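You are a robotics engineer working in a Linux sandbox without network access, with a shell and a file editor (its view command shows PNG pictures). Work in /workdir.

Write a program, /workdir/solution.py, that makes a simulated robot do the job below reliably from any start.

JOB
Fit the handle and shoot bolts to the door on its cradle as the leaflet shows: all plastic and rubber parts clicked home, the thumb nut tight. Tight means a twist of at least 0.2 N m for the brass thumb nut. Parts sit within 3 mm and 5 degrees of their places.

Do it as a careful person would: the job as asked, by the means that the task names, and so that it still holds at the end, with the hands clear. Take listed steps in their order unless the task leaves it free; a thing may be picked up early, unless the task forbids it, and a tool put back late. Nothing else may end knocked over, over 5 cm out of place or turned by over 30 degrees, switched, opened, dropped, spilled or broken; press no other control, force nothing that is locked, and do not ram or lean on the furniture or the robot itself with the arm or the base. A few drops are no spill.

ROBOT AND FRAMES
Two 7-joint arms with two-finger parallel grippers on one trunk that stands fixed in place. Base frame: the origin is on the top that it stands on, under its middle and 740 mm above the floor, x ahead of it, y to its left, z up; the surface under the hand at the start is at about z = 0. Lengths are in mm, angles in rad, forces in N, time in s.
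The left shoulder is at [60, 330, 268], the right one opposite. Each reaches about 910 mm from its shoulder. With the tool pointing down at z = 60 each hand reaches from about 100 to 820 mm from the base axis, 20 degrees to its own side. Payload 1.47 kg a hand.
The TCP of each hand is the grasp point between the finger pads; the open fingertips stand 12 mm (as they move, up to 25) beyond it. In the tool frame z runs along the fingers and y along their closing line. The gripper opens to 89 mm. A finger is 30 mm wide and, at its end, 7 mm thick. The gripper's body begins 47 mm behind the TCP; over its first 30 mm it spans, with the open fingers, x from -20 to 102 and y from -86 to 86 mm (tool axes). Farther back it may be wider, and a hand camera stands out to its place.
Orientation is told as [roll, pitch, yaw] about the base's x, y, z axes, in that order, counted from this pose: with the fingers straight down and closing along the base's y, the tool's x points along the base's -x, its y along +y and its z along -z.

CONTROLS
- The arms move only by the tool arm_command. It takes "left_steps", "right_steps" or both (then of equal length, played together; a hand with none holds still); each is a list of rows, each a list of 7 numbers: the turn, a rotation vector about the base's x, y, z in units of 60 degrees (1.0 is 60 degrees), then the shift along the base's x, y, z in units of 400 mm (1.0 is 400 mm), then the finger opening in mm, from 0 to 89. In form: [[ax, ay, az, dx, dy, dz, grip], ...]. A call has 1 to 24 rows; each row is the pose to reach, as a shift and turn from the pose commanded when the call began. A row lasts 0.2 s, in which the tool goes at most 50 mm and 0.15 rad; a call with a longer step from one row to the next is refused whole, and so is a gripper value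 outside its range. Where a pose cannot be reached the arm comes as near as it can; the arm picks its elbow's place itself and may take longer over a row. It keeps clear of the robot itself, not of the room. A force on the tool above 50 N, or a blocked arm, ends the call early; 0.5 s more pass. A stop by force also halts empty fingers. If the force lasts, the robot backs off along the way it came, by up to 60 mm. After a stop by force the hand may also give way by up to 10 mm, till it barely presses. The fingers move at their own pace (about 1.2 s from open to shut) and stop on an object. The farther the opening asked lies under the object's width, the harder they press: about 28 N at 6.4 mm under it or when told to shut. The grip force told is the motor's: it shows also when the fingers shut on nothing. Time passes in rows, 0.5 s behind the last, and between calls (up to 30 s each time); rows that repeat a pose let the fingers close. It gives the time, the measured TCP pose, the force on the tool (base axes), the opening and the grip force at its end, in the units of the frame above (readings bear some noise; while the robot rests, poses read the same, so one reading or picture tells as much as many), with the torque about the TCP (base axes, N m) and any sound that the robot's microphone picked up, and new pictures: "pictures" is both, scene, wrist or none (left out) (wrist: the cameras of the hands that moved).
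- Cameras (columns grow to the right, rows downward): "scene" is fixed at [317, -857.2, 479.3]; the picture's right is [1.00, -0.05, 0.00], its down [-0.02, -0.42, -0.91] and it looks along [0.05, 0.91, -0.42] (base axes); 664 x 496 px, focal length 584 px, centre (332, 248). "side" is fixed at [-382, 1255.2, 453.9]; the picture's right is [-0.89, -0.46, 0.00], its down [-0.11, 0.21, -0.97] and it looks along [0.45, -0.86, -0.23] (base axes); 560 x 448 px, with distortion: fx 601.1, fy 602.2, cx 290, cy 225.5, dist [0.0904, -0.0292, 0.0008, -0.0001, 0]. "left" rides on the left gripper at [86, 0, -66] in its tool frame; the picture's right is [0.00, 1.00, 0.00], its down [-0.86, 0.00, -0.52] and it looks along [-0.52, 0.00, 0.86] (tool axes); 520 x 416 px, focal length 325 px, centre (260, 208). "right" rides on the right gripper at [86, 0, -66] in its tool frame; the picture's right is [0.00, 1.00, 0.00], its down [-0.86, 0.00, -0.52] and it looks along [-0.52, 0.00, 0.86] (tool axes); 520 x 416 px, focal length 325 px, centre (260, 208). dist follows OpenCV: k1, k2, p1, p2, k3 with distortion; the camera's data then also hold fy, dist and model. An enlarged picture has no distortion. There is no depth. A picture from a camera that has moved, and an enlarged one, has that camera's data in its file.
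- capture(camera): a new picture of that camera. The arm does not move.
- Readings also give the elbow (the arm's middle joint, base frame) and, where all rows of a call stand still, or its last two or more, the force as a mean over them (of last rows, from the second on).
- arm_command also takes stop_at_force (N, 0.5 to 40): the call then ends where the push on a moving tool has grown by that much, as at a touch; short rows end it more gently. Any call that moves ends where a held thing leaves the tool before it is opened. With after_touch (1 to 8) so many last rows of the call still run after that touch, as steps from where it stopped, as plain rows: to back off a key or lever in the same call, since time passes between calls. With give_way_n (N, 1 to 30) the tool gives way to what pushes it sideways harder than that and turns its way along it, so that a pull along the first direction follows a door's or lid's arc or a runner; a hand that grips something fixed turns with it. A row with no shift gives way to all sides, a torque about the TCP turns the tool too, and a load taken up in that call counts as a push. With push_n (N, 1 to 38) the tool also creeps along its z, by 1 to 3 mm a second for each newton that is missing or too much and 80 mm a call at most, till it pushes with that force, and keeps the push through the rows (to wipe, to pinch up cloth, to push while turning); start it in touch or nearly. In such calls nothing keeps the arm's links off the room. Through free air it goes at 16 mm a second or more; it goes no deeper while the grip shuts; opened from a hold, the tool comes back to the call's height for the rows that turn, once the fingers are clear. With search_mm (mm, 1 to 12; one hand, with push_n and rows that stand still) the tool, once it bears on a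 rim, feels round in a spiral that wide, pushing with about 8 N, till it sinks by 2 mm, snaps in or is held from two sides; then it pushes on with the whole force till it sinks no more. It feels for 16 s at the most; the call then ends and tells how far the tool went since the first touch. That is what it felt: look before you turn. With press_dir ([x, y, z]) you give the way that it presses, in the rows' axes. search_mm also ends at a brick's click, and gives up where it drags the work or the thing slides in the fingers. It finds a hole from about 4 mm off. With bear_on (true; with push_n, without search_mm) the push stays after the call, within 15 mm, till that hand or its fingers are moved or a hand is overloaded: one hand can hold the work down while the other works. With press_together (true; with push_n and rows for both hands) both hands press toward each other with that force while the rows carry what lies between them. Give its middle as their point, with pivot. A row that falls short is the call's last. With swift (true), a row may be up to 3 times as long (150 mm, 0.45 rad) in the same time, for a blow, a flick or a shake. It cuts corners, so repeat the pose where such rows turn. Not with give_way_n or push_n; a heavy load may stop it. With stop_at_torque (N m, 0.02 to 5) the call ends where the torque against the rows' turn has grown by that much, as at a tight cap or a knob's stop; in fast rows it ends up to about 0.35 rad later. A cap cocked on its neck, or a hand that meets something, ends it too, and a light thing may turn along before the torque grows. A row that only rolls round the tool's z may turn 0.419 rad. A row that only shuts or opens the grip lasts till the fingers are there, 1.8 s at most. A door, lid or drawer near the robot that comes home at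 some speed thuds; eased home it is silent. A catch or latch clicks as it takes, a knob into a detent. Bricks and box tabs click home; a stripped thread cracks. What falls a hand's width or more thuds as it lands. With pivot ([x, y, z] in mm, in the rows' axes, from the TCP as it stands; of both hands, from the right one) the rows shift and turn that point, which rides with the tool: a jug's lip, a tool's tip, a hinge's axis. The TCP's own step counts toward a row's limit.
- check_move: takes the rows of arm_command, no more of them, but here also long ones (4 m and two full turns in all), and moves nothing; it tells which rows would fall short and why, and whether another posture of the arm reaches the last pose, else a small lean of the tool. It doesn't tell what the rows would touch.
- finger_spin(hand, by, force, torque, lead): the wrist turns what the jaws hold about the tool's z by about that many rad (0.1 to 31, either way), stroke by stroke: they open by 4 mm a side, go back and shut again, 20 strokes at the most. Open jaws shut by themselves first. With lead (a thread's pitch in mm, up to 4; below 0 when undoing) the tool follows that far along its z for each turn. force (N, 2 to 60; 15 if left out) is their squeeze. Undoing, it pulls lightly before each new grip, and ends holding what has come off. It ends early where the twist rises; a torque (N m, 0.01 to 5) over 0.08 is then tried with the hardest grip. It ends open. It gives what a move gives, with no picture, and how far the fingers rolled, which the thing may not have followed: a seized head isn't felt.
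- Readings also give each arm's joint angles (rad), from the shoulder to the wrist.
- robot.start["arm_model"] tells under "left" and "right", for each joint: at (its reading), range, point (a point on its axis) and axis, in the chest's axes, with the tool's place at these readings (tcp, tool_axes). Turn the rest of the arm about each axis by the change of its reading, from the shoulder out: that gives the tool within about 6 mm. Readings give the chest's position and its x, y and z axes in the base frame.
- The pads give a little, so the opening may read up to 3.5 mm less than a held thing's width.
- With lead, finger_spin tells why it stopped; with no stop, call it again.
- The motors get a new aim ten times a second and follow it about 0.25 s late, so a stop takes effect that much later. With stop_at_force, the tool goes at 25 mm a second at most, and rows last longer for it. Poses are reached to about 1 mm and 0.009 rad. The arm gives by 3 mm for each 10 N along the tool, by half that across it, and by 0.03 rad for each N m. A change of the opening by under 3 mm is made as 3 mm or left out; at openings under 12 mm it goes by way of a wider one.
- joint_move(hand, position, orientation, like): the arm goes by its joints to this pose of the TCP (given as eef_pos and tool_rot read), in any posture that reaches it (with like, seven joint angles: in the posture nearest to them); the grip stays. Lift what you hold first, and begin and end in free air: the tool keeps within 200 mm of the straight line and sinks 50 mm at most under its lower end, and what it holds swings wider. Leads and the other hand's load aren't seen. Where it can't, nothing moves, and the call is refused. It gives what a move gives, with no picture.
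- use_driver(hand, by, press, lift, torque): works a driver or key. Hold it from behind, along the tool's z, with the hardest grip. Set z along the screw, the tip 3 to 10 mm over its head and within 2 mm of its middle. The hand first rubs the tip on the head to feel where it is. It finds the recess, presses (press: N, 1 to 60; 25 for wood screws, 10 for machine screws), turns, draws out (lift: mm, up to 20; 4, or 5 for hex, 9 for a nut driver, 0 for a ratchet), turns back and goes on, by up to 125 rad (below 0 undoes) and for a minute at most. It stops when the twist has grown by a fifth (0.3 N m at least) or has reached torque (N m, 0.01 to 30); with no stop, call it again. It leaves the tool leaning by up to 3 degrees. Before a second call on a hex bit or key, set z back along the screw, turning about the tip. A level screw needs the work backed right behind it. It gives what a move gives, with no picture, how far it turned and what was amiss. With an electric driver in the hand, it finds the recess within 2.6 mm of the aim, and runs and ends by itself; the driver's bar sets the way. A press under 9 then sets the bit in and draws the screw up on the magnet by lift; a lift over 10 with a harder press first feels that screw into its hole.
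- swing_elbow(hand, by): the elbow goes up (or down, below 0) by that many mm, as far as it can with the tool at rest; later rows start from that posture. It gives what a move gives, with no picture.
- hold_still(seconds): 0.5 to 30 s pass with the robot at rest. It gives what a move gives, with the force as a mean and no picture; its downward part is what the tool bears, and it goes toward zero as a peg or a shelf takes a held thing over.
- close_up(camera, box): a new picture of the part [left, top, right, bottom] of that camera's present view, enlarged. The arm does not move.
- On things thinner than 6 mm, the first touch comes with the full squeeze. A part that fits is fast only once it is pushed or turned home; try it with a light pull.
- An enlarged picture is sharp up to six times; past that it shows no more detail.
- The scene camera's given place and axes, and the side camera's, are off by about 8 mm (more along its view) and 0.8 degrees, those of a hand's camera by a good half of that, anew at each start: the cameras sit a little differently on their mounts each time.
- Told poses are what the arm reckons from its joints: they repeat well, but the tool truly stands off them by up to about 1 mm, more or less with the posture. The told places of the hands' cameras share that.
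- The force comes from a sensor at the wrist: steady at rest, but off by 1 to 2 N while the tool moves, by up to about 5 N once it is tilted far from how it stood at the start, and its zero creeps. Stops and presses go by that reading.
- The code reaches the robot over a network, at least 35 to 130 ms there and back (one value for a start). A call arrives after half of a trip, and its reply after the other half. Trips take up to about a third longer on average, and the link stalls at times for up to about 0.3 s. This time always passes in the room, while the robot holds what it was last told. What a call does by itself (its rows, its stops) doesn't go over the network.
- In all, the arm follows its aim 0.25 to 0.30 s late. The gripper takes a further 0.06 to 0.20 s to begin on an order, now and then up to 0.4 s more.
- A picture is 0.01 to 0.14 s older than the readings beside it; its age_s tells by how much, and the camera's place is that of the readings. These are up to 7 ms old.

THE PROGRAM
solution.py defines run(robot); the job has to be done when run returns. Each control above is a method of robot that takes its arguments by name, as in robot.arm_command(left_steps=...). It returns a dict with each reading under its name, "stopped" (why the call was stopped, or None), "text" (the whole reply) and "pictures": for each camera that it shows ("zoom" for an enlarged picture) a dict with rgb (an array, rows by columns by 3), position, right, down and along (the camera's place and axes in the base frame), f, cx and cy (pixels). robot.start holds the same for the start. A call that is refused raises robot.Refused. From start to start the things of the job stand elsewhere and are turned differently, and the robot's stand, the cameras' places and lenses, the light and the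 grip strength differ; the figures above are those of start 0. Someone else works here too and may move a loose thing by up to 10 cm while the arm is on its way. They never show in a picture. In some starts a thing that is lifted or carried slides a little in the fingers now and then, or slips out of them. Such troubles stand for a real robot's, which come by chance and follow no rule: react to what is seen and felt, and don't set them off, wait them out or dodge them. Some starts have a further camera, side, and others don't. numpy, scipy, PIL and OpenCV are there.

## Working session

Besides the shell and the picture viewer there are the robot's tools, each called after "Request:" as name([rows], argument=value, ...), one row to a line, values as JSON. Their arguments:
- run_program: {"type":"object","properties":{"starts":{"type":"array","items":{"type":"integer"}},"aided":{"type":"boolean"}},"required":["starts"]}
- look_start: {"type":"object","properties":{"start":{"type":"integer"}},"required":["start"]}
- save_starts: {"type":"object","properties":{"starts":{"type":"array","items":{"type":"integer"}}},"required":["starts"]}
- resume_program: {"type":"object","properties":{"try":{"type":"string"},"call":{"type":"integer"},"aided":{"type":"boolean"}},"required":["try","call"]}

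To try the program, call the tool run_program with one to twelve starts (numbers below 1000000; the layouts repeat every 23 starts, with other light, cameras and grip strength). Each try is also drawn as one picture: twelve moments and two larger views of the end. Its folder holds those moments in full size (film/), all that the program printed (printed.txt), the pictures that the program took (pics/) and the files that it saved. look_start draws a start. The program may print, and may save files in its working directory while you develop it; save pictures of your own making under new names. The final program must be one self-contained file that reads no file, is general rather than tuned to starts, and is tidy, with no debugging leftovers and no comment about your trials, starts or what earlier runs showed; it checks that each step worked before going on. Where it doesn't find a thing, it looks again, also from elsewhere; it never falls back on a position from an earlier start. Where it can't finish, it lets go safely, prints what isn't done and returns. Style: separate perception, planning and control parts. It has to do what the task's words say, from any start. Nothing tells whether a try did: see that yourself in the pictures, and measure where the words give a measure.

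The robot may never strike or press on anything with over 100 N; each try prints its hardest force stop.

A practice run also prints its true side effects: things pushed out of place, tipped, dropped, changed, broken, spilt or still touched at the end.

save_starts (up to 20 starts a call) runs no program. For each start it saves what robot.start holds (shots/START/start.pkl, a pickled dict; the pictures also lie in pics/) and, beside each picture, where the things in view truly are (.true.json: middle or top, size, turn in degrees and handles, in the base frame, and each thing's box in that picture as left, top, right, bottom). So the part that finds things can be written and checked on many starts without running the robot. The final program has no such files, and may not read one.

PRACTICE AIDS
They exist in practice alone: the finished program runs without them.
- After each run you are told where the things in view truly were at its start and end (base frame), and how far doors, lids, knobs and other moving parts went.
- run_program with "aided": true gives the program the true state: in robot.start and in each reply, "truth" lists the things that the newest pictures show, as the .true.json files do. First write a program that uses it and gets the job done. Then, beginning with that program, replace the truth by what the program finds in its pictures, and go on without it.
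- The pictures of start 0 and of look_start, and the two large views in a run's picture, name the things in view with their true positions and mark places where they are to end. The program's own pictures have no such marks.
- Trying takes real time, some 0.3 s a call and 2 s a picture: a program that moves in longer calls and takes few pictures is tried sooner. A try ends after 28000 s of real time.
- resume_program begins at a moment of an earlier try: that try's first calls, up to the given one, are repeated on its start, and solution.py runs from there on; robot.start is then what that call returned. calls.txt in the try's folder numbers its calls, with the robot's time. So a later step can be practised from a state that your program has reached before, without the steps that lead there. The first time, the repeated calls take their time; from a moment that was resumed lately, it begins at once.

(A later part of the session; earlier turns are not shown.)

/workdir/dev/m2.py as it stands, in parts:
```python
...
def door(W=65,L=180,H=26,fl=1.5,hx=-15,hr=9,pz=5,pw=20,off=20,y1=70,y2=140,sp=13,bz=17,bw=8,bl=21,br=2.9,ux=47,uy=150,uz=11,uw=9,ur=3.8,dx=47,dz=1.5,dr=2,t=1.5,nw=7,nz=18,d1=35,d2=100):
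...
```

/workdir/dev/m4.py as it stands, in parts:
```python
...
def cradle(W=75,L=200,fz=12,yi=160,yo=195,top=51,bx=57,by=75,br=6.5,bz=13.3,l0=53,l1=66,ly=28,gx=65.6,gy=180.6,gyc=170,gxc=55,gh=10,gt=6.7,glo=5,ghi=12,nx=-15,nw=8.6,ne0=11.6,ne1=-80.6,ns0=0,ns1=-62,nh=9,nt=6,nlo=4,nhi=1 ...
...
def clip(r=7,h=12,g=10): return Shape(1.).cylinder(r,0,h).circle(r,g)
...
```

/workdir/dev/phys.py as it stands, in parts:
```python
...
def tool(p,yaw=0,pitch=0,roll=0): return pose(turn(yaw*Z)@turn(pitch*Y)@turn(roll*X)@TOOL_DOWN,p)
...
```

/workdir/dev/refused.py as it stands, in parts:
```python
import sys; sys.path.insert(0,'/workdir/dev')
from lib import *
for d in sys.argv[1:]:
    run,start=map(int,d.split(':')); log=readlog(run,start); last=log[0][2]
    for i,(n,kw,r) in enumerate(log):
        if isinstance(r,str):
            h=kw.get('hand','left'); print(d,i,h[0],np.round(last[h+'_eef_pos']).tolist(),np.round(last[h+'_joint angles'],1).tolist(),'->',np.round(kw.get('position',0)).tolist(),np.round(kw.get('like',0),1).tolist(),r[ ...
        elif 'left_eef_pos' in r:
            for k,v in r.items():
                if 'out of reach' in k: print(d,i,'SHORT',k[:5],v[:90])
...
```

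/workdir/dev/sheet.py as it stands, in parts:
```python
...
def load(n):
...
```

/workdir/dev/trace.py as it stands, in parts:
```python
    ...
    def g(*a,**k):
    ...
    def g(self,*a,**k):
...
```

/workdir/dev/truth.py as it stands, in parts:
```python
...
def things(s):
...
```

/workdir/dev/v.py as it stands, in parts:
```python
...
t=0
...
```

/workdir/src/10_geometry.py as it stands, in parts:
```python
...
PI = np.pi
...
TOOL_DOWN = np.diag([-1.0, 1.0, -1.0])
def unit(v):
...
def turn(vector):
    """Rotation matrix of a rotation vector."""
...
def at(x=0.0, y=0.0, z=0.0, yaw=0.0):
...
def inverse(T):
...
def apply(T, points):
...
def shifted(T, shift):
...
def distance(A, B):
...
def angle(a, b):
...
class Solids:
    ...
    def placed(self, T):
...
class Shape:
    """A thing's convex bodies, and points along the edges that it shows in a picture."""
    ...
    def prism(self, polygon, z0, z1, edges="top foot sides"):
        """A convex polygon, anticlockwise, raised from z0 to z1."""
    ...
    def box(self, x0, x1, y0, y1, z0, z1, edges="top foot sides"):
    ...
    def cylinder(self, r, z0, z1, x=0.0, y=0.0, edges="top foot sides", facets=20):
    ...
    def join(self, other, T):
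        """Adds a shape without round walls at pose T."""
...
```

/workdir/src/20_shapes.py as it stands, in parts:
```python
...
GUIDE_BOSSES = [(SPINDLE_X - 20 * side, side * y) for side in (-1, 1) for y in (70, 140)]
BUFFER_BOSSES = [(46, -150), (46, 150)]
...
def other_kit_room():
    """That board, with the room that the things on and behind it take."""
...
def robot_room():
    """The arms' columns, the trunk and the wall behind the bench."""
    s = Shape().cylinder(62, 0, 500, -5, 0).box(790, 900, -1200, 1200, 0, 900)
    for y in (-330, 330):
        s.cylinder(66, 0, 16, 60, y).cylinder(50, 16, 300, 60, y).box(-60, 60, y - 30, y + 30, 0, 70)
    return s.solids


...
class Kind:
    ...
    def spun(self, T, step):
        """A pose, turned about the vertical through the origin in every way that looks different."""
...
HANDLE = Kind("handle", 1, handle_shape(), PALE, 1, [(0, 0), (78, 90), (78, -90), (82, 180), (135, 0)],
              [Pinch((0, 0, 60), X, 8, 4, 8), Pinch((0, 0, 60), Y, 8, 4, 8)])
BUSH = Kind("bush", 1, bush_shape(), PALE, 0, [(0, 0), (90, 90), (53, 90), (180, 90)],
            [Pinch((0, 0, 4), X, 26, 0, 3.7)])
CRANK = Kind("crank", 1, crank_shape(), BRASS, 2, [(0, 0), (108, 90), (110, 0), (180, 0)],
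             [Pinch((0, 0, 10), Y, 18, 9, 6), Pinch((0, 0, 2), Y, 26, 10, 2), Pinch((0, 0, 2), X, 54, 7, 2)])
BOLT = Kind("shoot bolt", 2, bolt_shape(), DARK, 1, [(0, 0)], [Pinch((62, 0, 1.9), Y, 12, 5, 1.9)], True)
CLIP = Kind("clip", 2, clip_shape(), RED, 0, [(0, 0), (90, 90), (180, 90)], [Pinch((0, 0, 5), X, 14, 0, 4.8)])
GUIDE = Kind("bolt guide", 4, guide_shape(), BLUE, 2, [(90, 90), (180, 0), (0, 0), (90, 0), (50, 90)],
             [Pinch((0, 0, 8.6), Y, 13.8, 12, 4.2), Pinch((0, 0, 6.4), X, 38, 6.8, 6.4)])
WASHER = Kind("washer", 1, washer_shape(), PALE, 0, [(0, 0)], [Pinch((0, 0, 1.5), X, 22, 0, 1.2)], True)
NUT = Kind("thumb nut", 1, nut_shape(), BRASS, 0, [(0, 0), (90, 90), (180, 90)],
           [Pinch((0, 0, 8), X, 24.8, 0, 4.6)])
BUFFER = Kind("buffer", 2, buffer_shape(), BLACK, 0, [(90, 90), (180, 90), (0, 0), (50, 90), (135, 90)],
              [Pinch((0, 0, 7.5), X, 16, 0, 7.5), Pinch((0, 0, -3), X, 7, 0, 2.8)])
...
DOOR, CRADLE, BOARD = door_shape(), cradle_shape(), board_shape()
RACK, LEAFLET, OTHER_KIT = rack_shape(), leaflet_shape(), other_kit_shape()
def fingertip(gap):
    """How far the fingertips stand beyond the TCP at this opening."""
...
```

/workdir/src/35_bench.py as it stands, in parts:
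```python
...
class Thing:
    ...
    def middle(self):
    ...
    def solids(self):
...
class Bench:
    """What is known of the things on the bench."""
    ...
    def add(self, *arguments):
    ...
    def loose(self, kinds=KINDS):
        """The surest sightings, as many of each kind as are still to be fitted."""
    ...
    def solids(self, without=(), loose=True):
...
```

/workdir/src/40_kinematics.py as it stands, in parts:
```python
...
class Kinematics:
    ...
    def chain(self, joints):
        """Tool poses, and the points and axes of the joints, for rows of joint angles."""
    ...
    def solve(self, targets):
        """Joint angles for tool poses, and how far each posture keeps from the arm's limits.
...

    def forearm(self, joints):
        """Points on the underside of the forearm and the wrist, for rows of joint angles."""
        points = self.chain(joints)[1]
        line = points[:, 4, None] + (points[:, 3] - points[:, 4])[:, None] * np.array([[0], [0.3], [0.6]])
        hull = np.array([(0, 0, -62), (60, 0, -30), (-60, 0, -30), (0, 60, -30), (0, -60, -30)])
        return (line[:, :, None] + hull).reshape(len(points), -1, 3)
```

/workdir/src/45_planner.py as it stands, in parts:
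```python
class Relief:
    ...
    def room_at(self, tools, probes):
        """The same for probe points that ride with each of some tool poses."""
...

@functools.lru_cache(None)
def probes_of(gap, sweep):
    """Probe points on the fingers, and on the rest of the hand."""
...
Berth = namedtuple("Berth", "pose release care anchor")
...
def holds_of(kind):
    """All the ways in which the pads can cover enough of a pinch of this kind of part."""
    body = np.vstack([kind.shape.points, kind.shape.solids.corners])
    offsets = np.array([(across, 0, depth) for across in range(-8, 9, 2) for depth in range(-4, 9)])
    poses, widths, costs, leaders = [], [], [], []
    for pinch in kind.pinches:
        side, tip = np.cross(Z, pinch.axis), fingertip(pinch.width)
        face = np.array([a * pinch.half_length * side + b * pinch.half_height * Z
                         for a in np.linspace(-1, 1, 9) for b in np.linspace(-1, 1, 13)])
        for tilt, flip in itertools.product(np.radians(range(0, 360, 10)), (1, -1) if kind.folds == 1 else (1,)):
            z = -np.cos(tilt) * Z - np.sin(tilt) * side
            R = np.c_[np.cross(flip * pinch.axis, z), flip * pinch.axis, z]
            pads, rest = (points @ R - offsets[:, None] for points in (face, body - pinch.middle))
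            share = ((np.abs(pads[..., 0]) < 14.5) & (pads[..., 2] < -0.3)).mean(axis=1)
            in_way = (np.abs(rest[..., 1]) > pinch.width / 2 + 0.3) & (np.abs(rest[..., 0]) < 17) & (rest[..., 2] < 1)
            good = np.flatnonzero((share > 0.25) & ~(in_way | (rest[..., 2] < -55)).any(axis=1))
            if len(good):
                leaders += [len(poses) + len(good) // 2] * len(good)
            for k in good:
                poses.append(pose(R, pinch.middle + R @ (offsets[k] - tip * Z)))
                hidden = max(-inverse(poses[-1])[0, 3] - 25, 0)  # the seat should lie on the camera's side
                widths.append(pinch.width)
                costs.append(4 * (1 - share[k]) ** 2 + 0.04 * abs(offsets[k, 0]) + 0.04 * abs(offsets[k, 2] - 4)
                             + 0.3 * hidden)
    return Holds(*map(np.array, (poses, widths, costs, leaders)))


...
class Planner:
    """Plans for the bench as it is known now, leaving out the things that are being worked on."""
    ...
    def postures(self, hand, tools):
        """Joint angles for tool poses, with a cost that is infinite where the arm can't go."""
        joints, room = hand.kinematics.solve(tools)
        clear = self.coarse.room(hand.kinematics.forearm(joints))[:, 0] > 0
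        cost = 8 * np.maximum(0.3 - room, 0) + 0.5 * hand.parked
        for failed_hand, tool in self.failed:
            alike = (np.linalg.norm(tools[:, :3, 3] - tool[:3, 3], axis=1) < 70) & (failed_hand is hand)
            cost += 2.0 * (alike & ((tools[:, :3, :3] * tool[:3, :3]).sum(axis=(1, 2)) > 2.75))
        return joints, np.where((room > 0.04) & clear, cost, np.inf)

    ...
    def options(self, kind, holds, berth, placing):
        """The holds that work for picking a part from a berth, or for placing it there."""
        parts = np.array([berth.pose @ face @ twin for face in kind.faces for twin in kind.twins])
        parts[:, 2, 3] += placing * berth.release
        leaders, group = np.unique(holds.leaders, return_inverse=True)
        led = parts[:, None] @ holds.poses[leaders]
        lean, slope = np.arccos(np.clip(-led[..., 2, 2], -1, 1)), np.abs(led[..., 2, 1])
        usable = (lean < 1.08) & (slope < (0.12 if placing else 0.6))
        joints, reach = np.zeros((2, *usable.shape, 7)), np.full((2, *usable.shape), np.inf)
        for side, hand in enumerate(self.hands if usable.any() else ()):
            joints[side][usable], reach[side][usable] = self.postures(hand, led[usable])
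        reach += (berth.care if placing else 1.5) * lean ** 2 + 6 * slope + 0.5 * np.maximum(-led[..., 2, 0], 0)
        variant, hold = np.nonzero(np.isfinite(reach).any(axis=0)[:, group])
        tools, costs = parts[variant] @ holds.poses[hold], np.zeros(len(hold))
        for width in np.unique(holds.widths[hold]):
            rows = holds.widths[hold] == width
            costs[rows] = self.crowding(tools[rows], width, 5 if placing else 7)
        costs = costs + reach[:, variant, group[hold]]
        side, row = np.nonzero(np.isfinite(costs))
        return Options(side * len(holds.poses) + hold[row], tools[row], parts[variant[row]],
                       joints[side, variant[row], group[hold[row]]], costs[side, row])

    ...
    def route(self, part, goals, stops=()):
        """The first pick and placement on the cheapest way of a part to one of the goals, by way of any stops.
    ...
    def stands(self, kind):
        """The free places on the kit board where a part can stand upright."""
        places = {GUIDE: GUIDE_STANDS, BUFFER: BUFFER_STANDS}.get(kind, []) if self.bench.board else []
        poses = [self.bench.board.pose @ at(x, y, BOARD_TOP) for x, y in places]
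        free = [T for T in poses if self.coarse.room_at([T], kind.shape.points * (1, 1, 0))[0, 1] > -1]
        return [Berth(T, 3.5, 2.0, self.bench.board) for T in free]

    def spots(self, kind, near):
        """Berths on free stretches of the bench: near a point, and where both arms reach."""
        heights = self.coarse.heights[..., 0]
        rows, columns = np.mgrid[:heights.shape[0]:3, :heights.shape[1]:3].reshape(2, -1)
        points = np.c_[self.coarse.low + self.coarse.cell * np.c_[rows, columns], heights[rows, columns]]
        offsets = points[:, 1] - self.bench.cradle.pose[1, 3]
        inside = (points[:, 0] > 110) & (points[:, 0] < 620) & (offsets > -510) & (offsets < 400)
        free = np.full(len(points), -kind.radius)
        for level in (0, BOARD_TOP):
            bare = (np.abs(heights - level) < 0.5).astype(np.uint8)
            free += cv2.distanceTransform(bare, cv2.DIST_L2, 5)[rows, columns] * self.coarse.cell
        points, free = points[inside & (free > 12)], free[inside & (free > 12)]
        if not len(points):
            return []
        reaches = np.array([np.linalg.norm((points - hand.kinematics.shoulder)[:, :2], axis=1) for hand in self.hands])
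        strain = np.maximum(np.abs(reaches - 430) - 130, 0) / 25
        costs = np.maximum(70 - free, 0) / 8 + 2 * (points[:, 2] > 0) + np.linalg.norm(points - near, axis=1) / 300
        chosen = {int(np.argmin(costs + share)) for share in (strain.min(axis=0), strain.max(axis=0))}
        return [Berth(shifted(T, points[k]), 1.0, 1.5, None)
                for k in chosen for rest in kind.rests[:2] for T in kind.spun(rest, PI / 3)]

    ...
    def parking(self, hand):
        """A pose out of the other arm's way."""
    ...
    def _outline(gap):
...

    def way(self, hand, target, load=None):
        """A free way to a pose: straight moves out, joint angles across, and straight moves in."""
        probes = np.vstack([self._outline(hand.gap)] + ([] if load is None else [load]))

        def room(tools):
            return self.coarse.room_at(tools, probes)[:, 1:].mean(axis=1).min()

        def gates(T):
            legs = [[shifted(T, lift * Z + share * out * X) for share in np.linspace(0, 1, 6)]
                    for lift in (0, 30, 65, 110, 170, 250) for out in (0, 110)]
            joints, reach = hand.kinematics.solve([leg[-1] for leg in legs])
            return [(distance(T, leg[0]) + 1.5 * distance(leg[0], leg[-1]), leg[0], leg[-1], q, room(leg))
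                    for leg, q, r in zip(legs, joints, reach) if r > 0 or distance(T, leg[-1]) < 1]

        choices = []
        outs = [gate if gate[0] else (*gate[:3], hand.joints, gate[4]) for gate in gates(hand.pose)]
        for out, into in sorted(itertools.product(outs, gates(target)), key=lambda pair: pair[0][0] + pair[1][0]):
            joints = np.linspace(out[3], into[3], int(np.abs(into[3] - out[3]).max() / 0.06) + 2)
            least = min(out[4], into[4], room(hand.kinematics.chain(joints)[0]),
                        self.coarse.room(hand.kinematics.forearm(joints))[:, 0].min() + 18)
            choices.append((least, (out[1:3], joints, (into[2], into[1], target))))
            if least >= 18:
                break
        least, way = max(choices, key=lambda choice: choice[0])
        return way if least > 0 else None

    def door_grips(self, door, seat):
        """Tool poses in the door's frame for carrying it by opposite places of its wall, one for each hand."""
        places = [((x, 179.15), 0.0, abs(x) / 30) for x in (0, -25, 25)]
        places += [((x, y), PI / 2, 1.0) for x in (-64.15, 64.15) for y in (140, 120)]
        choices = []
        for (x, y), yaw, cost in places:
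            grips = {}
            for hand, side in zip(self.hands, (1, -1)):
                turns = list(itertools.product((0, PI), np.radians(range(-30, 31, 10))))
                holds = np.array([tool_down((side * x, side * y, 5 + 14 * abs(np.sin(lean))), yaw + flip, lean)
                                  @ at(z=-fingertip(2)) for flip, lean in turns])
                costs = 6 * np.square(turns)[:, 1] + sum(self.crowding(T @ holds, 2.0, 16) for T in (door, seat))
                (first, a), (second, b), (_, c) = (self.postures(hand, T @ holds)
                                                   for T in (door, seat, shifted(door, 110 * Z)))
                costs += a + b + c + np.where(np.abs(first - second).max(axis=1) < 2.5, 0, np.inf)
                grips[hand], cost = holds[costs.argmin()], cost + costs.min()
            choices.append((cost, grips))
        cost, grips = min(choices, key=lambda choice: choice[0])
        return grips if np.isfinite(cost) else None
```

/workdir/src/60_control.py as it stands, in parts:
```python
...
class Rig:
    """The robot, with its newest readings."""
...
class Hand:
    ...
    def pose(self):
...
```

```bash
cd /workdir
python - <<'EOF'
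import sys; sys.path.insert(0,'/workdir/dev')
from truth import *
for s in range(20):
    T=things(s); g=lambda n:[t['centre'] for t in T if n in t['name']]
    print(s,len(T),g('panel'),g('washer'),end=' | ')
EOF
```

```text
0 16 [[448.0, 110.0, 13.0]] [[394.0, -122.0, 23.0]] | 1 16 [[445.0, -166.0, 13.0]] [[410.0, -436.0, 23.0]] | 2 16 [[444.0, 34.0, 13.0]] [[432.0, -238.0, 23.0]] | 3 16 [[445.0, 77.0, 13.0]] [[432.0, -169.0, 23.0]] | 4 16 [[446.0, -357.0, 13.0]] [[410.0, -636.0, 23.0]] | 5 16 [[454.0, -348.0, 13.0]] [[410.0, -636.0, 23.0]] | 6 16 [[449.0, 23.0, 13.0]] [[393.0, -234.0, 23.0]] | 7 16 [[444.0, 142.0, 13.0]] [[410.0, -136.0, 23.0]] | 8 16 [[453.0, -408.0, 13.0]] [[410.0, -636.0, 23.0]] | 9 16 [[451.0, -93.0, 13.0]] [[358.0, -329.0, 23.0]] | 10 16 [[455.0, -334.0, 13.0]] [[410.0, -636.0, 23.0]] | 11 16 [[456.0, -44.0, 13.0]] [[397.0, -326.0, 23.0]] | 12 16 [[454.0, 125.0, 13.0]] [[410.0, -136.0, 23.0]] | 13 16 [[447.0, -173.0, 13.0]] [[410.0, -436.0, 23.0]] | 14 16 [[452.0, 65.0, 13.0]] [[400.0, -217.0, 23.0]] | 15 16 [[449.0, 114.0, 13.0]] [[410.0, -136.0, 23.0]] | 16 16 [[455.0, -366.0, 13.0]] [[410.0, -636.0, 23.0]] | 17 16 [[459.0, 128.0, 13.0]] [[410.0, -136.0, 23.0]] | 18 16 [[454.0, -375.0, 13.0]] [[426.0, -655.0, 23.0]] | 19 16 [[439.0, 151.0, 13.0]] [[453.0, -151.0, 23.0]] | 
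```

```bash
cd /workdir && python - <<'EOF'
import re
def sub(f,a,b):
    s=open(f).read(); assert s.count(a)==1,(f,a,s.count(a)); open(f,'w').write(s.replace(a,b))
sub('src/20_shapes.py','''    """The arms' columns, the trunk and the wall behind the bench."""
    s = Shape().cylinder(62, 0, 500, -5, 0).box(790, 900, -1200, 1200, 0, 900)
''','''    """The arms' columns, the trunk and the wall behind the bench."""
    s = Shape().cylinder(48, 0, 110).box(-120, 76, -28, 28, 0, 120).box(752, 940, -1250, 1250, 0, 900)
    s.prism([(-150, -22), (14, -22), (14, 22), (-150, 22)], 0, 250).box(-200, -22, -22, 22, 0, 620)
''')
sub('src/20_shapes.py','s.prism([(-150, -22), (14, -22), (14, 22), (-150, 22)], 0, 250)','s.box(-150, 14, -22, 22, 0, 250)')
sub('src/45_planner.py','''            share = ((np.abs(pads[..., 0]) < 14.5) & (pads[..., 2] < -0.3)).mean(axis=1)
''','''            # the pads end a little short of the fingertips
            share = ((np.abs(pads[..., 0]) < 14.5) * np.clip(-pads[..., 2] / 2.5 - 0.3, 0, 1)).mean(axis=1)
''')
sub('src/45_planner.py','''        cost = 8 * np.maximum(0.3 - room, 0) + 0.5 * hand.parked
''','''        across = hand.kinematics.passing(joints, self.hands[1 - hand.side].kinematics.shoulder)
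        cost = 8 * np.maximum(0.3 - room, 0) + np.maximum(380 - across, 0) / 50 + 0.5 * hand.parked
''')
sub('src/45_planner.py','cost += 2.0 * (alike','cost += 5.0 * (alike')
sub('src/45_planner.py','np.where((room > 0.04) & clear, cost, np.inf)','np.where((room > 0.04) & clear & (across > 205), cost, np.inf)')
sub('src/40_kinematics.py','''    def forearm(self, joints):''','''    def passing(self, joints, column):
        """How near the arm comes to an upright column, for rows of joint angles."""
        arm, column = (self.chain(joints)[1][:, 4] - self.shoulder)[:, :2], (column - self.shoulder)[:2]
        share = np.clip(arm @ column / np.square(arm).sum(axis=1), 0, 1)
        return np.linalg.norm(share[:, None] * arm - column, axis=1)

    def forearm(self, joints):''')
s=open('src/45_planner.py').read()
a=s.index('    def way(self'); b=s.index('    def door_grips')
s=s[:a]+'''    def way(self, hand, target, load=None):
        """A free way to a pose: straight moves out, joint angles across, and straight moves in."""
        probes = np.vstack([self._outline(hand.gap)] + ([] if load is None else [load]))

        def gates(T):
            """Poses to swing from or to: their cost, the corner on the way, the pose, its joints and the room."""
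            outward = (T[:3, 3] - hand.kinematics.shoulder) * (1, 1, 0)
            sideways = (0 * X, 110 * X, unit(outward) * np.clip(400 - np.linalg.norm(outward), -180, 120))
            legs = [[shifted(T, lift * Z + share * step) for share in np.linspace(0, 1, 8)]
                    for lift in (0, 30, 65, 110, 170, 250) for step in sideways]
            joints, reach = hand.kinematics.solve([leg[k] for leg in legs for k in (0, -1)])
            rooms = [self.coarse.room_at(leg, probes)[:, 0].min() + 10 if distance(leg[0], leg[-1]) else np.inf
                     for leg in legs]
            return [(distance(T, leg[0]) + 1.5 * distance(leg[0], leg[-1]), leg[0], leg[-1], q, room)
                    for leg, q, r, room in zip(legs, joints[1::2], np.minimum(reach[::2], reach[1::2]), rooms)
                    if r > 0 or distance(T, leg[-1]) < 1]

        choices = []
        outs = [gate if gate[0] else (*gate[:3], hand.joints, gate[4]) for gate in gates(hand.pose)]
        for out, into in sorted(itertools.product(outs, gates(target)), key=lambda pair: pair[0][0] + pair[1][0]):
            joints = np.linspace(out[3], into[3], int(np.abs(into[3] - out[3]).max() / 0.06) + 2)
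            swing = self.coarse.room_at(hand.kinematics.chain(joints)[0], probes)[:, 1:].mean(axis=1).min()
            least = min(out[4], into[4], swing, self.coarse.room(hand.kinematics.forearm(joints))[:, 0].min() + 18)
            choices.append((least, (out[1:3], joints, (into[2], into[1], target))))
            if least >= 18:
                break
        least, way = max(choices, key=lambda choice: choice[0])
        return way if least > 10 else None

'''+s[b:]
open('src/45_planner.py','w').write(s)
EOF
cat > dev/sim.py <<'EOF'
"""planner on the true layouts"""
import time
from lib import *
from truth import things
NAMES={'handle':HANDLE,'crank':CRANK,'shoot bolt':BOLT,'washer':WASHER,'bush':BUSH,'clip':CLIP,'buffer':BUFFER,'guide':GUIDE,'nut':NUT}
def true_pose(t):
    k=next(v for n,v in NAMES.items() if n in t['name']); yaw,tilt=np.radians([t['yaw'],t['tilt']])
    if 5<t['tilt']<175: R=turn((yaw+PI/2)*Z)@turn(tilt*X)
    else: R=turn((yaw+(0 if k in(HANDLE,BOLT) else PI/2))*Z)@turn(tilt*X)
    T=pose(R,np.array(t['centre'])-R@k.middle)
    low=apply(T,k.shape.solids.corners)[:,2].min(); g=min((0,12,14,17,21.5),key=lambda z:abs(z-low))
    return k,shifted(T,(g-low)*Z) if abs(g-low)<1.6 else T
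def mkbench(s):
    T=things(s); b=Bench(); g=lambda n:[t for t in T if n in t['name']]
    d=g('panel')[0]; w=g('washer')[0]['centre']; cy=round((w[1]+255-25)/50)*50+25
    b.door=b.add(DOOR,at(d['centre'][0]-4,d['centre'][1],0,np.radians(d['yaw']+90))); b.cradle=b.add(CRADLE,at(274.5,cy))
    b.board=b.add(BOARD,at(w[0]-90,w[1]-54)); bs=g('shoot bolt'); m=np.mean([t['centre'] for t in bs],axis=0)
    b.add(RACK,at(m[0],m[1],0,np.radians(bs[0]['yaw'])))
    b.foreign=robot_room()+LEAFLET.solids.placed(at(551,cy-55))+other_kit_room().placed(at(314,cy+550))+LEAFLET.solids.placed(at(530,cy+800))
    for t in T:
        if 'panel' not in t['name']: k,P=true_pose(t); b.add(k.shape,P,k,1.0)
    class R: start=pickle.load(open('/workdir/shots/%d/start.pkl'%s,'rb'))
    return b,R
def seats(b,k):
    D=b.cradle.pose@at(z=52)
    return {HANDLE:[(D@at(-15,0,-40,-PI/2),.5)],BUSH:[(D@at(-15,0,6),2.5)],CRANK:[(D@at(-15,0,14),.5)],BOLT:[(D@at(-15-20*s,0,18.2,s*PI/2),4) for s in(1,-1)],CLIP:[(D@at(-15+20*s,0,22),2.5) for s in(1,-1)],
     GUIDE:[(D@at(x,y,18.2),2.5) for x,y in GUIDE_BOSSES],WASHER:[(D@at(-15,0,30),1)],NUT:[(D@at(-15,0,33),6.5)],BUFFER:[(D@at(x,y,12),2.5) for x,y in BUFFER_BOSSES]}[k]
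def desc(g): return '%s%.0f° w%.0f/%.0f r%.1f'%(g.hand.name[0],np.degrees(angle(g.tool[:3,2],-Z)),g.width,g.opening,g.room)
def teleport(rig,hand,T):
    rig.readings=dict(rig.readings); n=hand.name
    rig.readings[n+'_eef_pos']=T[:3,3]; rig.readings[n+'_tool_rot']=Rotation.from_matrix(T[:3,:3]@TOOL_DOWN).as_euler('xyz'); rig.readings[n+'_joint angles']=hand.kinematics.solve(T)[0][0]; rig.readings[n+'_finger_gap']=30.
def ways(rig,P,a,z):
    teleport(rig,a.hand,P.parking(a.hand)); out=''
    for g in (a,z):
        T=shifted(g.tool,55*Z); out+='' if P.way(g.hand,T) else ' NOWAY'; teleport(rig,g.hand,T)
    return out
def move(b,rig,p,goals,limit):
    k=p.kind; lines=[]; worst=0
    for hop in range(4):
        t=time.time(); P=Planner(b,rig.hands,[p]); gs=goals or P.spots(k,p.middle); c,a,z=P.route(p,gs,P.stands(k) if goals else [])
        if c>17: c,a,z=P.route(p,gs,P.stands(k)+P.spots(k,p.middle))
        if a is None: print('  NO PLAN',k.name,p.middle.round(),np.degrees(angle(p.pose[:3,2],Z)).round()); return False
        hold=inverse(a.part)@a.tool; w=ways(rig,P,a,z); done=any(z.berth is g for g in gs); worst=max(worst,c+100*bool(w))
        lines.append('%s c%.1f %s>%s %s tip%s%s'%(p.middle.round().astype(int).tolist(),c,desc(a),desc(z),'goal' if done else '',apply(hold,fingertip(a.width)*Z).round(1).tolist(),w)); p.pose=z.berth.pose
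        if done: break
    if worst>limit: print('  ',k.name,' | '.join(lines))
    return True
if __name__=='__main__':
 limit=float(sys.argv[1])
 for s in map(int,sys.argv[2:]):
  b,R=mkbench(s); rig=Rig(R); print('START',s)
  for p in b.loose():
    if np.all(np.abs(apply(inverse(b.cradle.pose),p.middle)[:2])<(76,196)): move(b,rig,p,None,limit/2)
  for k in(HANDLE,BUSH,CRANK,BOLT,CLIP,GUIDE,WASHER,NUT,BUFFER):
    if k is BUSH:
        g=Planner(b,rig.hands,[b.door]).door_grips(b.door.pose,b.cradle.pose@at(z=52))
        if g is None or limit<1: print('   door',g and [(x[:3,3].round().tolist(),round(np.degrees(angle(x[:3,2],-Z)))) for x in g.values()])
        b.door.pose=b.cradle.pose@at(z=52)
    for (T,rel),p in zip(seats(b,k),b.loose([k])):
        move(b,rig,p,[Berth(T,rel,40,b.door)],limit*(1 if k in(GUIDE,BUFFER) else .4))
        p.pose=T; p.loose=False
EOF
cd dev; export OMP_NUM_THREADS=1; (python sim.py 19 0 1 2 3 4 5 6 7 8 9 > /tmp/s1.txt 2>&1 &  python sim.py 19 10 11 12 13 14 15 16 17 18 19 > /tmp/s2.txt 2>&1; wait); cat /tmp/s1.txt /tmp/s2.txt | cut -c1-250
```

```text
START 0
   bolt guide [224, -319, 7] c22.0 r20° w38/54 r1.5>r20° w38/47 r2.5  tip[-0.0, -1.0, 15.3] | [448, 8, 7] c16.4 l60° w38/54 r1.5>l30° w38/47 r4.9 goal tip[0.0, 6.9, 2.4]
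   bolt guide [81, -98, 7] c24.2 l10° w38/54 r1.5>l10° w38/47 r2.5  tip[0.0, 3.2, 1.8] | [448, 8, 7] c17.9 r60° w38/54 r1.5>r30° w38/47 r4.9 goal tip[-0.0, 6.9, 2.4]
  NO PLAN bolt guide [ 424. -320.    7.] 90.0
  NO PLAN bolt guide [ 382. -269.    7.] 90.0
START 1
   bolt guide [143, -156, 7] c21.8 r20° w38/54 r1.5>r20° w38/47 r2.5  tip[0.0, 1.0, 15.3] | [448, -160, 7] c16.4 r60° w38/54 r1.5>r30° w38/47 r4.9 goal tip[0.0, 6.9, 2.4]
  NO PLAN bolt guide [ 339. -395.    7.] 90.0
  NO PLAN bolt guide [ 168. -372.    7.] 90.0
  NO PLAN bolt guide [ 463. -571.    7.] 90.0
START 2
   shoot bolt [283, 308, 19] c8.3 r10° w12/28 r7.7>r10° w12/21 r1.7 goal tip[55.6, 0.0, -0.0]
  NO PLAN shoot bolt [282. 262.  19.] 0.0
   clip [172, -275, 6] c10.0 r20° w14/30 r1.4>r20° w14/23 r1.5 goal tip[-0.0, -8.2, 5.9]
   bolt guide [101, -63, 7] c22.7 r30° w38/54 r1.9>r30° w38/47 r2.9  tip[0.0, -1.4, 14.8] | [448, -64, 7] c16.8 r60° w38/54 r1.5>r30° w38/47 r4.9 goal tip[0.0, 6.9, 2.4]
  NO PLAN bolt guide [ 104. -144.    7.] 90.0
  NO PLAN bolt guide [179.  -5.   7.] 90.0
  NO PLAN buffer [ 577. -259.    8.] 90.0
START 3
   shoot bolt [246, 378, 19] c8.3 l20° w12/28 r7.4>l20° w12/21 r1.4 goal tip[53.5, -0.0, 1.8]
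   clip [175, -301, 6] c14.4 l20° w14/30 r1.2>l20° w14/23 r3.5 goal tip[-0.0, 1.9, 5.7]
  NO PLAN bolt guide [ 557. -189.    7.] 90.0
   bolt guide [131, 121, 7] c23.3 l10° w38/54 r2.1>l10° w38/47 r3.1  tip[0.0, 2.7, 10.0] | [448, 116, 7] c16.6 r60° w38/54 r1.5>r30° w38/47 r4.9 goal tip[-0.0, 6.9, 2.4]
  NO PLAN bolt guide [112.  -7.   7.] 90.0
  NO PLAN bolt guide [ 573. -238.    7.] 90.0
START 4
   crank [132, -224, 8] c15.4 r30° w18/34 r6.6>r30° w18/27 r7.4 goal tip[7.4, 0.0, 13.1]
   shoot bolt [310, -28, 19] c8.2 r20° w12/28 r7.4>r20° w12/21 r1.4 goal tip[53.5, 0.0, 1.8]
   bolt guide [334, -826, 7] c20.2 r0° w38/54 r2.0>r0° w38/47 r3.0  tip[0.0, 5.0, 6.4] | [124, -880, 7] c16.4 r60° w38/54 r1.5>r30° w38/47 r4.9 goal tip[-0.0, 6.9, 2.4]
  NO PLAN bolt guide [  79. -598.    7.] 90.0
  NO PLAN bolt guide [  20. -491.    7.] 90.0
  NO PLAN buffer [ 357. -589.    8.] 90.0
START 5
   shoot bolt [267, -66, 19] c8.2 r20° w12/28 r7.4>r20° w12/21 r1.4 goal tip[53.5, -0.0, 1.8]
   bolt guide [59, -490, 7] c22.1 r20° w38/54 r1.5>r20° w38/47 r2.5  tip[-0.0, -1.0, -2.5] | [472, -40, 7] c15.9 r60° w38/54 r1.5>r30° w38/47 r4.9 goal tip[-0.0, 6.9, 2.4]
  NO PLAN bolt guide [ 120. -468.    7.] 90.0
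  NO PLAN bolt guide [  35. -691.    7.] 90.0
START 6
   crank [124, 235, 8] c8.2 r10° w18/34 r9.1>r10° w18/27 r10.4 goal tip[1.8, 0.0, 11.3]
   bolt guide [364, -456, 7] c21.0 r0° w38/54 r2.0>r0° w38/47 r3.0  tip[0.0, -5.0, 6.4] | [448, -64, 7] c16.2 r60° w38/54 r1.5>r30° w38/47 r4.9 goal tip[0.0, 6.9, 2.4]
   bolt guide [514, -341, 7] c19.8 r0° w38/54 r2.0>r0° w38/47 r3.0  tip[0.0, -5.0, 6.4] | [448, -64, 7] c15.7 r60° w38/54 r1.5>r30° w38/47 r4.9 goal tip[0.0, 6.9, 2.4]
  NO PLAN bolt guide [175. -91.  10.] 180.0
  NO PLAN bolt guide [ 224. -452.    7.] 90.0
START 7
   shoot bolt [347, 402, 19] c11.1 l0° w12/28 r7.9>l0° w12/21 r1.9 goal tip[56.0, 0.0, -2.1]
   clip [195, -297, 6] c9.4 r20° w14/30 r1.4>r20° w14/23 r1.5 goal tip[0.0, -8.2, 5.9]
   bolt guide [521, -193, 7] c20.4 r0° w38/54 r2.0>r0° w38/47 r3.0  tip[-0.0, -5.0, -1.6] | [448, -16, 7] c16.4 l60° w38/54 r1.5>l30° w38/47 r4.9 goal tip[0.0, 6.9, 2.4]
  NO PLAN bolt guide [ 100. -213.    7.] 90.0
   buffer [244, -88, 12] c31.1 r40° w16/32 r1.7>r40° w16/25 r2.7  tip[0.0, -4.3, 6.5] | [436, -16, 12] c23.9 r30° w16/32 r0.8>r60° w16/25 r2.1  tip[-0.0, -5.7, 9.6] | [436, -16, 8] c12.8 l60° w16/32 r2.8>l30° w16/25 r1.3  tip[0.0, 7.4, 4.4] | [290, -
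START 8
   shoot bolt [189, -77, 19] c8.6 r20° w12/28 r7.4>r20° w12/21 r1.4 goal tip[53.5, 0.0, 2.0]
   bolt guide [430, -820, 7] c20.5 r0° w38/54 r2.0>r0° w38/47 r3.0  tip[-0.0, 5.0, 6.4] | [448, -508, 7] c16.5 r60° w38/54 r1.5>r30° w38/47 r4.9 goal tip[0.0, 6.9, 2.4]
  NO PLAN bolt guide [ 155. -852.    7.] 90.0
  NO PLAN bolt guide [ 520. -704.    7.] 90.0
   buffer [123, -454, 8] c21.5 r30° w16/32 r2.3>r30° w16/25 r3.3  tip[-0.0, 1.0, 5.8] | [400, -100, 8] c11.2 r60° w16/32 r2.8>r30° w16/25 r1.3  tip[0.0, 7.4, 4.4] | [290, -690, 19] c1.3 r0° w16/32 r1.5>r0° w16/25 r4.0 goal tip[-0.0, 2.0, 1.5]
START 9
  NO PLAN bolt guide [ 597. -307.    7.] 90.0
  NO PLAN bolt guide [ 151. -235.    7.] 90.0
  NO PLAN bolt guide [ 510. -345.    7.] 90.0
START 10
   crank [86, -60, 8] c11.6 l20° w18/34 r6.0>l20° w18/27 r7.0  tip[4.1, -0.0, 10.4] | [532, -4, 8] c2.2 r0° w18/34 r5.0>r0° w18/27 r5.8 goal tip[0.0, 0.0, 5.0]
   shoot bolt [325, -28, 19] c8.6 r20° w12/28 r7.4>r20° w12/21 r1.4 goal tip[53.5, 0.0, 2.0]
  NO PLAN bolt guide [ 589. -652.    7.] 90.0
  NO PLAN bolt guide [ 246. -587.   10.] 180.0
  NO PLAN bolt guide [ 129. -811.    7.] 90.0
  NO PLAN bolt guide [  72. -490.    7.] 90.0
START 11
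   shoot bolt [185, 228, 19] c10.0 l20° w12/28 r7.4>l20° w12/21 r1.4 goal tip[53.5, -0.0, 2.0]
   bolt guide [366, -548, 7] c19.1 r60° w38/54 r1.5>r30° w38/47 r4.9 goal tip[0.0, 6.9, 2.4]
   bolt guide [174, -153, 7] c22.8 r30° w38/54 r1.7>r30° w38/47 r2.7  tip[-0.0, 1.3, 0.2] | [448, -148, 7] c16.2 r60° w38/54 r1.5>r30° w38/47 r4.9 goal tip[0.0, 6.9, 2.4]
  NO PLAN bolt guide [  96. -459.    7.] 90.0
  NO PLAN bolt guide [ 507. -323.    7.] 90.0
START 12
   bolt guide [114, 64, 7] c23.1 l0° w38/54 r2.0>l0° w38/47 r3.0  tip[-0.0, 5.0, 14.4] | [448, 68, 7] c16.7 l60° w38/54 r1.5>l30° w38/47 r4.9 goal tip[0.0, 6.9, 2.4]
   bolt guide [127, -89, 7] c23.9 r10° w38/54 r1.5>r10° w38/47 r2.5  tip[0.0, 3.2, 11.0] | [448, -16, 7] c17.2 r60° w38/54 r1.5>r30° w38/47 r4.9 goal tip[0.0, 6.9, 2.4]
  NO PLAN bolt guide [ 121. -223.    7.] 90.0
  NO PLAN bolt guide [154. 114.   7.] 90.0
  NO PLAN buffer [121. -20.   8.] 90.0
START 13
   clip [156, -236, 7] c31.3 l15° w14/21 r0.5>l0° w14/23 r5.9  tip[-0.0, -2.0, 5.0] | [436, -76, 7] c17.2 r60° w14/30 r0.9>r30° w14/23 r4.3 goal tip[-0.0, 6.4, 0.1]
   bolt guide [63, -504, 7] c21.6 r20° w38/54 r1.5>r20° w38/47 r2.5  tip[0.0, -1.0, 15.3] | [184, -676, 7] c16.1 r60° w38/54 r1.5>r30° w38/47 r4.9 goal tip[0.0, 6.9, 2.4]
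  NO PLAN bolt guide [ 551. -548.    7.] 90.0
  NO PLAN bolt guide [ 597. -409.    7.] 90.0
START 14
   clip [204, -323, 20] c8.8 r20° w14/30 r1.4>r20° w14/23 r1.5 goal tip[-0.0, -8.2, 5.9]
   bolt guide [120, -58, 7] c22.9 r0° w38/49 r2.0>r0° w38/47 r3.0  tip[0.0, -5.0, 4.4] | [448, -64, 7] c16.2 r60° w38/54 r1.5>r30° w38/47 r4.9 goal tip[0.0, 6.9, 2.4]
   bolt guide [128, -117, 7] c23.4 l0° w38/54 r2.0>l0° w38/47 r3.0  tip[-0.0, 5.0, 4.4] | [448, -88, 7] c15.7 r60° w38/54 r1.5>r30° w38/47 r4.9 goal tip[0.0, 6.9, 2.4]
  NO PLAN bolt guide [ 207. -422.    7.] 90.0
  NO PLAN bolt guide [ 567. -325.    7.] 90.0
  NO PLAN buffer [ 59. -57.   8.] 90.0
START 15
  NO PLAN clip [239. -26.  18.] 0.0
  NO PLAN clip [ 603. -114.    6.] 0.0
  NO PLAN clip [239. -26.  18.] 0.0
   bolt guide [104, 67, 7] c24.5 l30° w38/54 r1.9>l30° w38/47 r2.9  tip[-0.0, 1.4, 14.8] | [448, 68, 7] c16.2 l60° w38/54 r1.5>l30° w38/47 r4.9 goal tip[-0.0, 6.9, 2.4]
   bolt guide [164, 64, 7] c22.6 l10° w38/54 r2.7>l10° w38/47 r3.7  tip[-0.0, -2.0, 12.1] | [448, 68, 7] c17.1 r60° w38/54 r1.5>r30° w38/47 r4.9 goal tip[-0.0, 6.9, 2.4]
  NO PLAN bolt guide [85. -2.  7.] 90.0
  NO PLAN bolt guide [ 114. -225.    7.] 90.0
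START 16
   bush [252, -599, 10] c12.3 r19° w26/33 r2.8>r50° w26/35 r2.1  tip[-0.0, 9.0, 6.9] | [448, -520, 6] c2.5 r10° w26/42 r4.2>r10° w26/35 r1.7 goal tip[0.0, 8.6, 1.4]
   shoot bolt [286, -72, 19] c8.2 r20° w12/28 r7.4>r20° w12/21 r1.4 goal tip[53.5, 0.0, 2.0]
   bolt guide [148, -512, 7] c22.0 r30° w38/54 r1.9>r30° w38/47 r2.9  tip[0.0, -1.4, 14.8] | [448, -508, 7] c16.6 r60° w38/54 r1.5>r30° w38/47 r4.9 goal tip[0.0, 6.9, 2.4]
  NO PLAN bolt guide [ 494. -662.    7.] 90.0
  NO PLAN bolt guide [  42. -499.    7.] 90.0
START 17
   bush [340, -92, 6] c10.1 r20° w26/42 r1.9>r20° w26/35 r2.5 goal tip[-0.0, 4.1, 4.4]
  NO PLAN clip [ 293. -101.    6.] 0.0
   bolt guide [316, -298, 7] c19.0 r60° w38/54 r1.5>r30° w38/47 r4.9 goal tip[-0.0, 6.9, 2.4]
  NO PLAN bolt guide [  32. -126.    7.] 90.0
  NO PLAN bolt guide [ 121. -215.    7.] 90.0
START 18
   shoot bolt [306, -68, 19] c8.1 r20° w12/28 r4.4>r20° w12/21 r1.7 goal tip[65.2, -0.0, -1.2]
   bolt guide [456, -593, 7] c21.2 r0° w38/49 r2.0>r0° w38/47 r3.0  tip[0.0, 5.0, 14.4] | [496, -16, 7] c16.4 r60° w38/54 r1.5>r30° w38/47 r4.9 goal tip[-0.0, 6.9, 2.4]
  NO PLAN bolt guide [ 125. -460.    7.] 90.0
  NO PLAN bolt guide [  47. -663.    7.] 90.0
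START 19
   bolt guide [164, 126, 7] c22.6 r0° w38/54 r2.0>r0° w38/47 r3.0  tip[0.0, 5.0, 12.4] | [448, 68, 7] c16.5 l60° w38/54 r1.5>l30° w38/47 r4.9 goal tip[0.0, 6.9, 2.4]
  NO PLAN bolt guide [90. 87.  7.] 90.0
  NO PLAN bolt guide [ 46. -92.   7.] 90.0
```

```bash
cd /workdir && cat > dev/ed.py <<'EOF'
def sub(f,a,b):
    import glob
    f=glob.glob('/workdir/src/%s*'%f)[0] if f[0].isdigit() else '/workdir/'+f
    s=open(f).read(); assert s.count(a)==1,(f,a[:80],s.count(a)); open(f,'w').write(s.replace(a,b))
def between(f,a,b,new):
    import glob
    f=glob.glob('/workdir/src/%s*'%f)[0]
    s=open(f).read(); assert s.count(a)==1,(f,a,s.count(a)); i=s.index(a); j=s.index(b,i) if b else len(s); open(f,'w').write(s[:i]+new+s[j:])
EOF
cd dev && python - <<'EOF'
from ed import *
sub('45','for across in range(-8, 9, 2) for depth in range(-4, 9)','for across in range(-12, 13, 2) for depth in range(-4, 9)')
sub('45','np.radians(range(0, 360, 10))','np.radians([a + b for a in range(0, 360, 90) for b in TILTS])')
sub('45','@functools.lru_cache(None)\ndef holds_of','TILTS = (0, 10, 18, 25, 35, 45, 55, 65, 72, 80)  # in degrees, about the closing line\n\n\n@functools.lru_cache(None)\ndef holds_of')
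sub('45','(share > 0.25)','(share > 0.2)')
sub('45','(lean < 1.08)','(lean < 1.16)')
sub('45','''        variant, hold = np.nonzero''','''        reach += 0.3 * berth.release * (placing and berth.anchor is None)
        variant, hold = np.nonzero''')
sub('45','Berth(T, 3.5, 2.0, self.bench.board)','Berth(T, 4.0, 2.0, self.bench.board)')
sub('45','''        return [Berth(shifted(T, points[k]), 1.0, 1.5, None)
                for k in chosen for rest in kind.rests[:2] for T in kind.spun(rest, PI / 3)]''','''        return [Berth(shifted(T, points[k]), release, 1.5, None)
                for k in chosen for release in releases for T in kind.spun(kind.rests[0], PI / 3)]''')
sub('45','def spots(self, kind, near):','def spots(self, kind, near, releases=(1.0, 6.0)):')
sub('dev/sim.py','Berth(T,rel,40,b.door)','Berth(T,rel,10,b.door)')
EOF
export OMP_NUM_THREADS=1; time (python sim.py 22 0 1 2 3 4 5 6 7 8 9 > /tmp/s1.txt 2>&1 &  python sim.py 22 10 11 12 13 14 15 16 17 18 19 > /tmp/s2.txt 2>&1; wait); cat /tmp/s1.txt /tmp/s2.txt | sed 's/ tip\[[^]]*\]//g' | cut -c1-200; python sim.py 0 0 | cut -c1-220
```

```text
START 0
  NO PLAN bolt guide [ 382. -269.    7.] 90.0
START 1
  NO PLAN bolt guide [ 339. -395.    7.] 90.0
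START 2
  NO PLAN shoot bolt [282. 262.  19.] 0.0
  NO PLAN buffer [ 577. -259.    8.] 90.0
START 3
  NO PLAN bolt guide [ 557. -189.    7.] 90.0
   bolt guide [112, -7, 7] c25.8 l25° w38/45 r5.8>l25° w38/47 r6.8  | [448, -4, 7] c16.1 r65° w38/54 r1.4>r25° w38/47 r2.4  | [312, -169, 17] c3.9 l0° w38/54 r7.4>l0° w38/47 r2.1 goal
START 4
   buffer [357, -589, 8] c25.6 r55° w16/23 r1.8>r55° w16/25 r6.5  | [508, -4, 8] c11.0 l65° w16/32 r2.0>l25° w16/25 r2.1 goal
START 5
START 6
  NO PLAN bolt guide [175. -91.  10.] 180.0
  NO PLAN bolt guide [ 224. -452.    7.] 90.0
START 7
   shoot bolt [347, 402, 19] c9.3 l18° w12/28 r5.8>l18° w12/21 r1.8 goal
   buffer [244, -88, 12] c22.1 r35° w16/32 r1.5>r55° w16/25 r1.1  | [436, -16, 8] c8.6 l65° w16/32 r4.2>l25° w16/21 r5.0 goal
START 8
START 9
  NO PLAN bolt guide [ 597. -307.    7.] 90.0
   bolt guide [151, -235, 7] c22.6 r45° w38/54 r2.8>r45° w38/47 r3.8  | [448, -220, 7] c12.9 r65° w38/54 r3.3>r25° w38/47 r1.6  | [178, -437, 17] c3.3 r18° w14/30 r1.7>r18° w14/23 r2.4 goal
START 10
   crank [86, -60, 8] c11.3 l18° w18/34 r6.3>l18° w18/27 r7.3  | [532, -4, 8] c2.0 r10° w18/34 r5.8>r10° w18/27 r7.1 goal
  NO PLAN bolt guide [ 589. -652.    7.] 90.0
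  NO PLAN bolt guide [ 246. -587.   10.] 180.0
START 11
START 12
  NO PLAN bolt guide [154. 114.   7.] 90.0
  NO PLAN buffer [121. -20.   8.] 90.0
START 13
  NO PLAN clip [ 156. -236.    7.] 90.0
  NO PLAN bolt guide [ 597. -409.    7.] 90.0
START 14
START 15
  NO PLAN clip [ 603. -114.    6.] 0.0
  NO PLAN bolt guide [85. -2.  7.] 90.0
   bolt guide [114, -225, 7] c22.1 r35° w38/54 r1.8>r35° w38/47 r2.8  | [448, -16, 7] c14.8 r65° w38/54 r3.3>r25° w38/47 r1.6  | [290, -136, 17] c2.5 l10° w14/30 r2.1>l10° w14/23 r2.4 goal
START 16
   bush [252, -599, 10] c12.2 r9° w26/33 r3.2>r35° w26/35 r1.4 goal
START 17
  NO PLAN clip [ 293. -101.    6.] 0.0
START 18
START 19
   bolt guide [46, -92, 7] c22.1 r35° w38/54 r1.8>r35° w38/47 r2.8  | [448, 44, 7] c13.5 r25° w38/54 r1.6>r65° w38/47 r1.6  | [333, -151, 17] c1.9 l10° w14/30 r1.8>l10° w14/23 r1.6 goal
START 0
   handle [325, 511, 43] c0.8 l0° w8/24 r53.0>l0° w8/17 r44.1 goal tip[0.0, 0.0, 53.0]
   door [([4.0, 179.0, 32.0], 10), ([0.0, -179.0, 30.0], 0)]
   bush [458, -162, 6] c1.0 l0° w26/37 r4.0>l0° w26/35 r1.5 goal tip[0.0, -2.0, -1.0]
   crank [226, 416, 8] c3.5 l10° w18/34 r5.8>l10° w18/27 r7.1 goal tip[0.3, -0.0, 8.0]
   shoot bolt [394, 435, 19] c1.7 l0° w12/28 r7.9>l0° w12/21 r1.9 goal tip[62.0, 0.0, 5.9]
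   shoot bolt [394, 389, 19] c2.5 l0° w12/28 r7.9>l0° w12/21 r1.9 goal tip[66.0, 0.0, -2.1]
   clip [297, -106, 20] c2.8 l0° w14/30 r2.0>l0° w14/23 r4.5 goal tip[0.0, 8.0, 2.0]
   clip [294, -357, 6] c3.4 r10° w14/30 r1.5>r10° w14/23 r4.0 goal tip[-0.0, 10.4, 3.8]
   bolt guide [224, -319, 7] c13.5 r18° w38/54 r1.7>r18° w38/47 r2.7  tip[-0.0, -1.3, 15.2] | [448, 8, 7] c7.2 l65° w38/54 r2.0>l25° w38/47 r2.9 goal tip[-0.0, 8.2, 0.4]
   bolt guide [81, -98, 7] c15.4 l10° w38/54 r1.5>l10° w38/47 r2.5  tip[0.0, 3.2, 1.8] | [448, 8, 7] c8.4 l65° w38/54 r2.0>l25° w38/47 r2.9 goal tip[-0.0, 8.2, 0.4]
   bolt guide [424, -320, 7] c18.9 r0° w38/54 r2.0>r0° w38/47 r3.0  tip[-0.0, 5.0, 6.4] | [460, -364, 7] c14.7 r65° w38/54 r1.4>r25° w38/47 r2.4  tip[-0.0, 7.7, 3.9] | [214, -230, 17] c3.9 l10° w14/30 r1.8>l10° w14/23 r1
  NO PLAN bolt guide [ 382. -269.    7.] 90.0
   washer [394, -122, 23] c1.4 l0° w22/38 r6.7>l0° w22/31 r9.6 goal tip[0.0, 0.0, -0.5]
   thumb nut [457, -234, 6] c0.6 l0° w25/36 r2.0>l0° w25/34 r23.5 goal tip[0.0, 0.0, 2.0]
   buffer [116, 16, 8] c19.9 r25° w16/32 r1.5>r25° w16/25 r2.5  tip[-0.0, 0.9, 7.9] | [436, 20, 8] c11.2 l55° w16/32 r1.7>l35° w16/25 r1.2  tip[-0.0, 5.5, 4.9] | [274, -176, 19] c1.3 r0° w16/32 r1.5>r0° w16/25 r4.0 goal 
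   buffer [616, -235, 8] c12.5 r0° w16/32 r3.9>r0° w16/25 r4.9  tip[0.0, -4.0, 7.5] | [460, -4, 8] c8.3 l65° w16/32 r4.2>l25° w16/21 r5.0 goal tip[-0.0, 9.6, -0.3]
real	3m29.797s
user	6m45.204s
sys	0m3.046s
```

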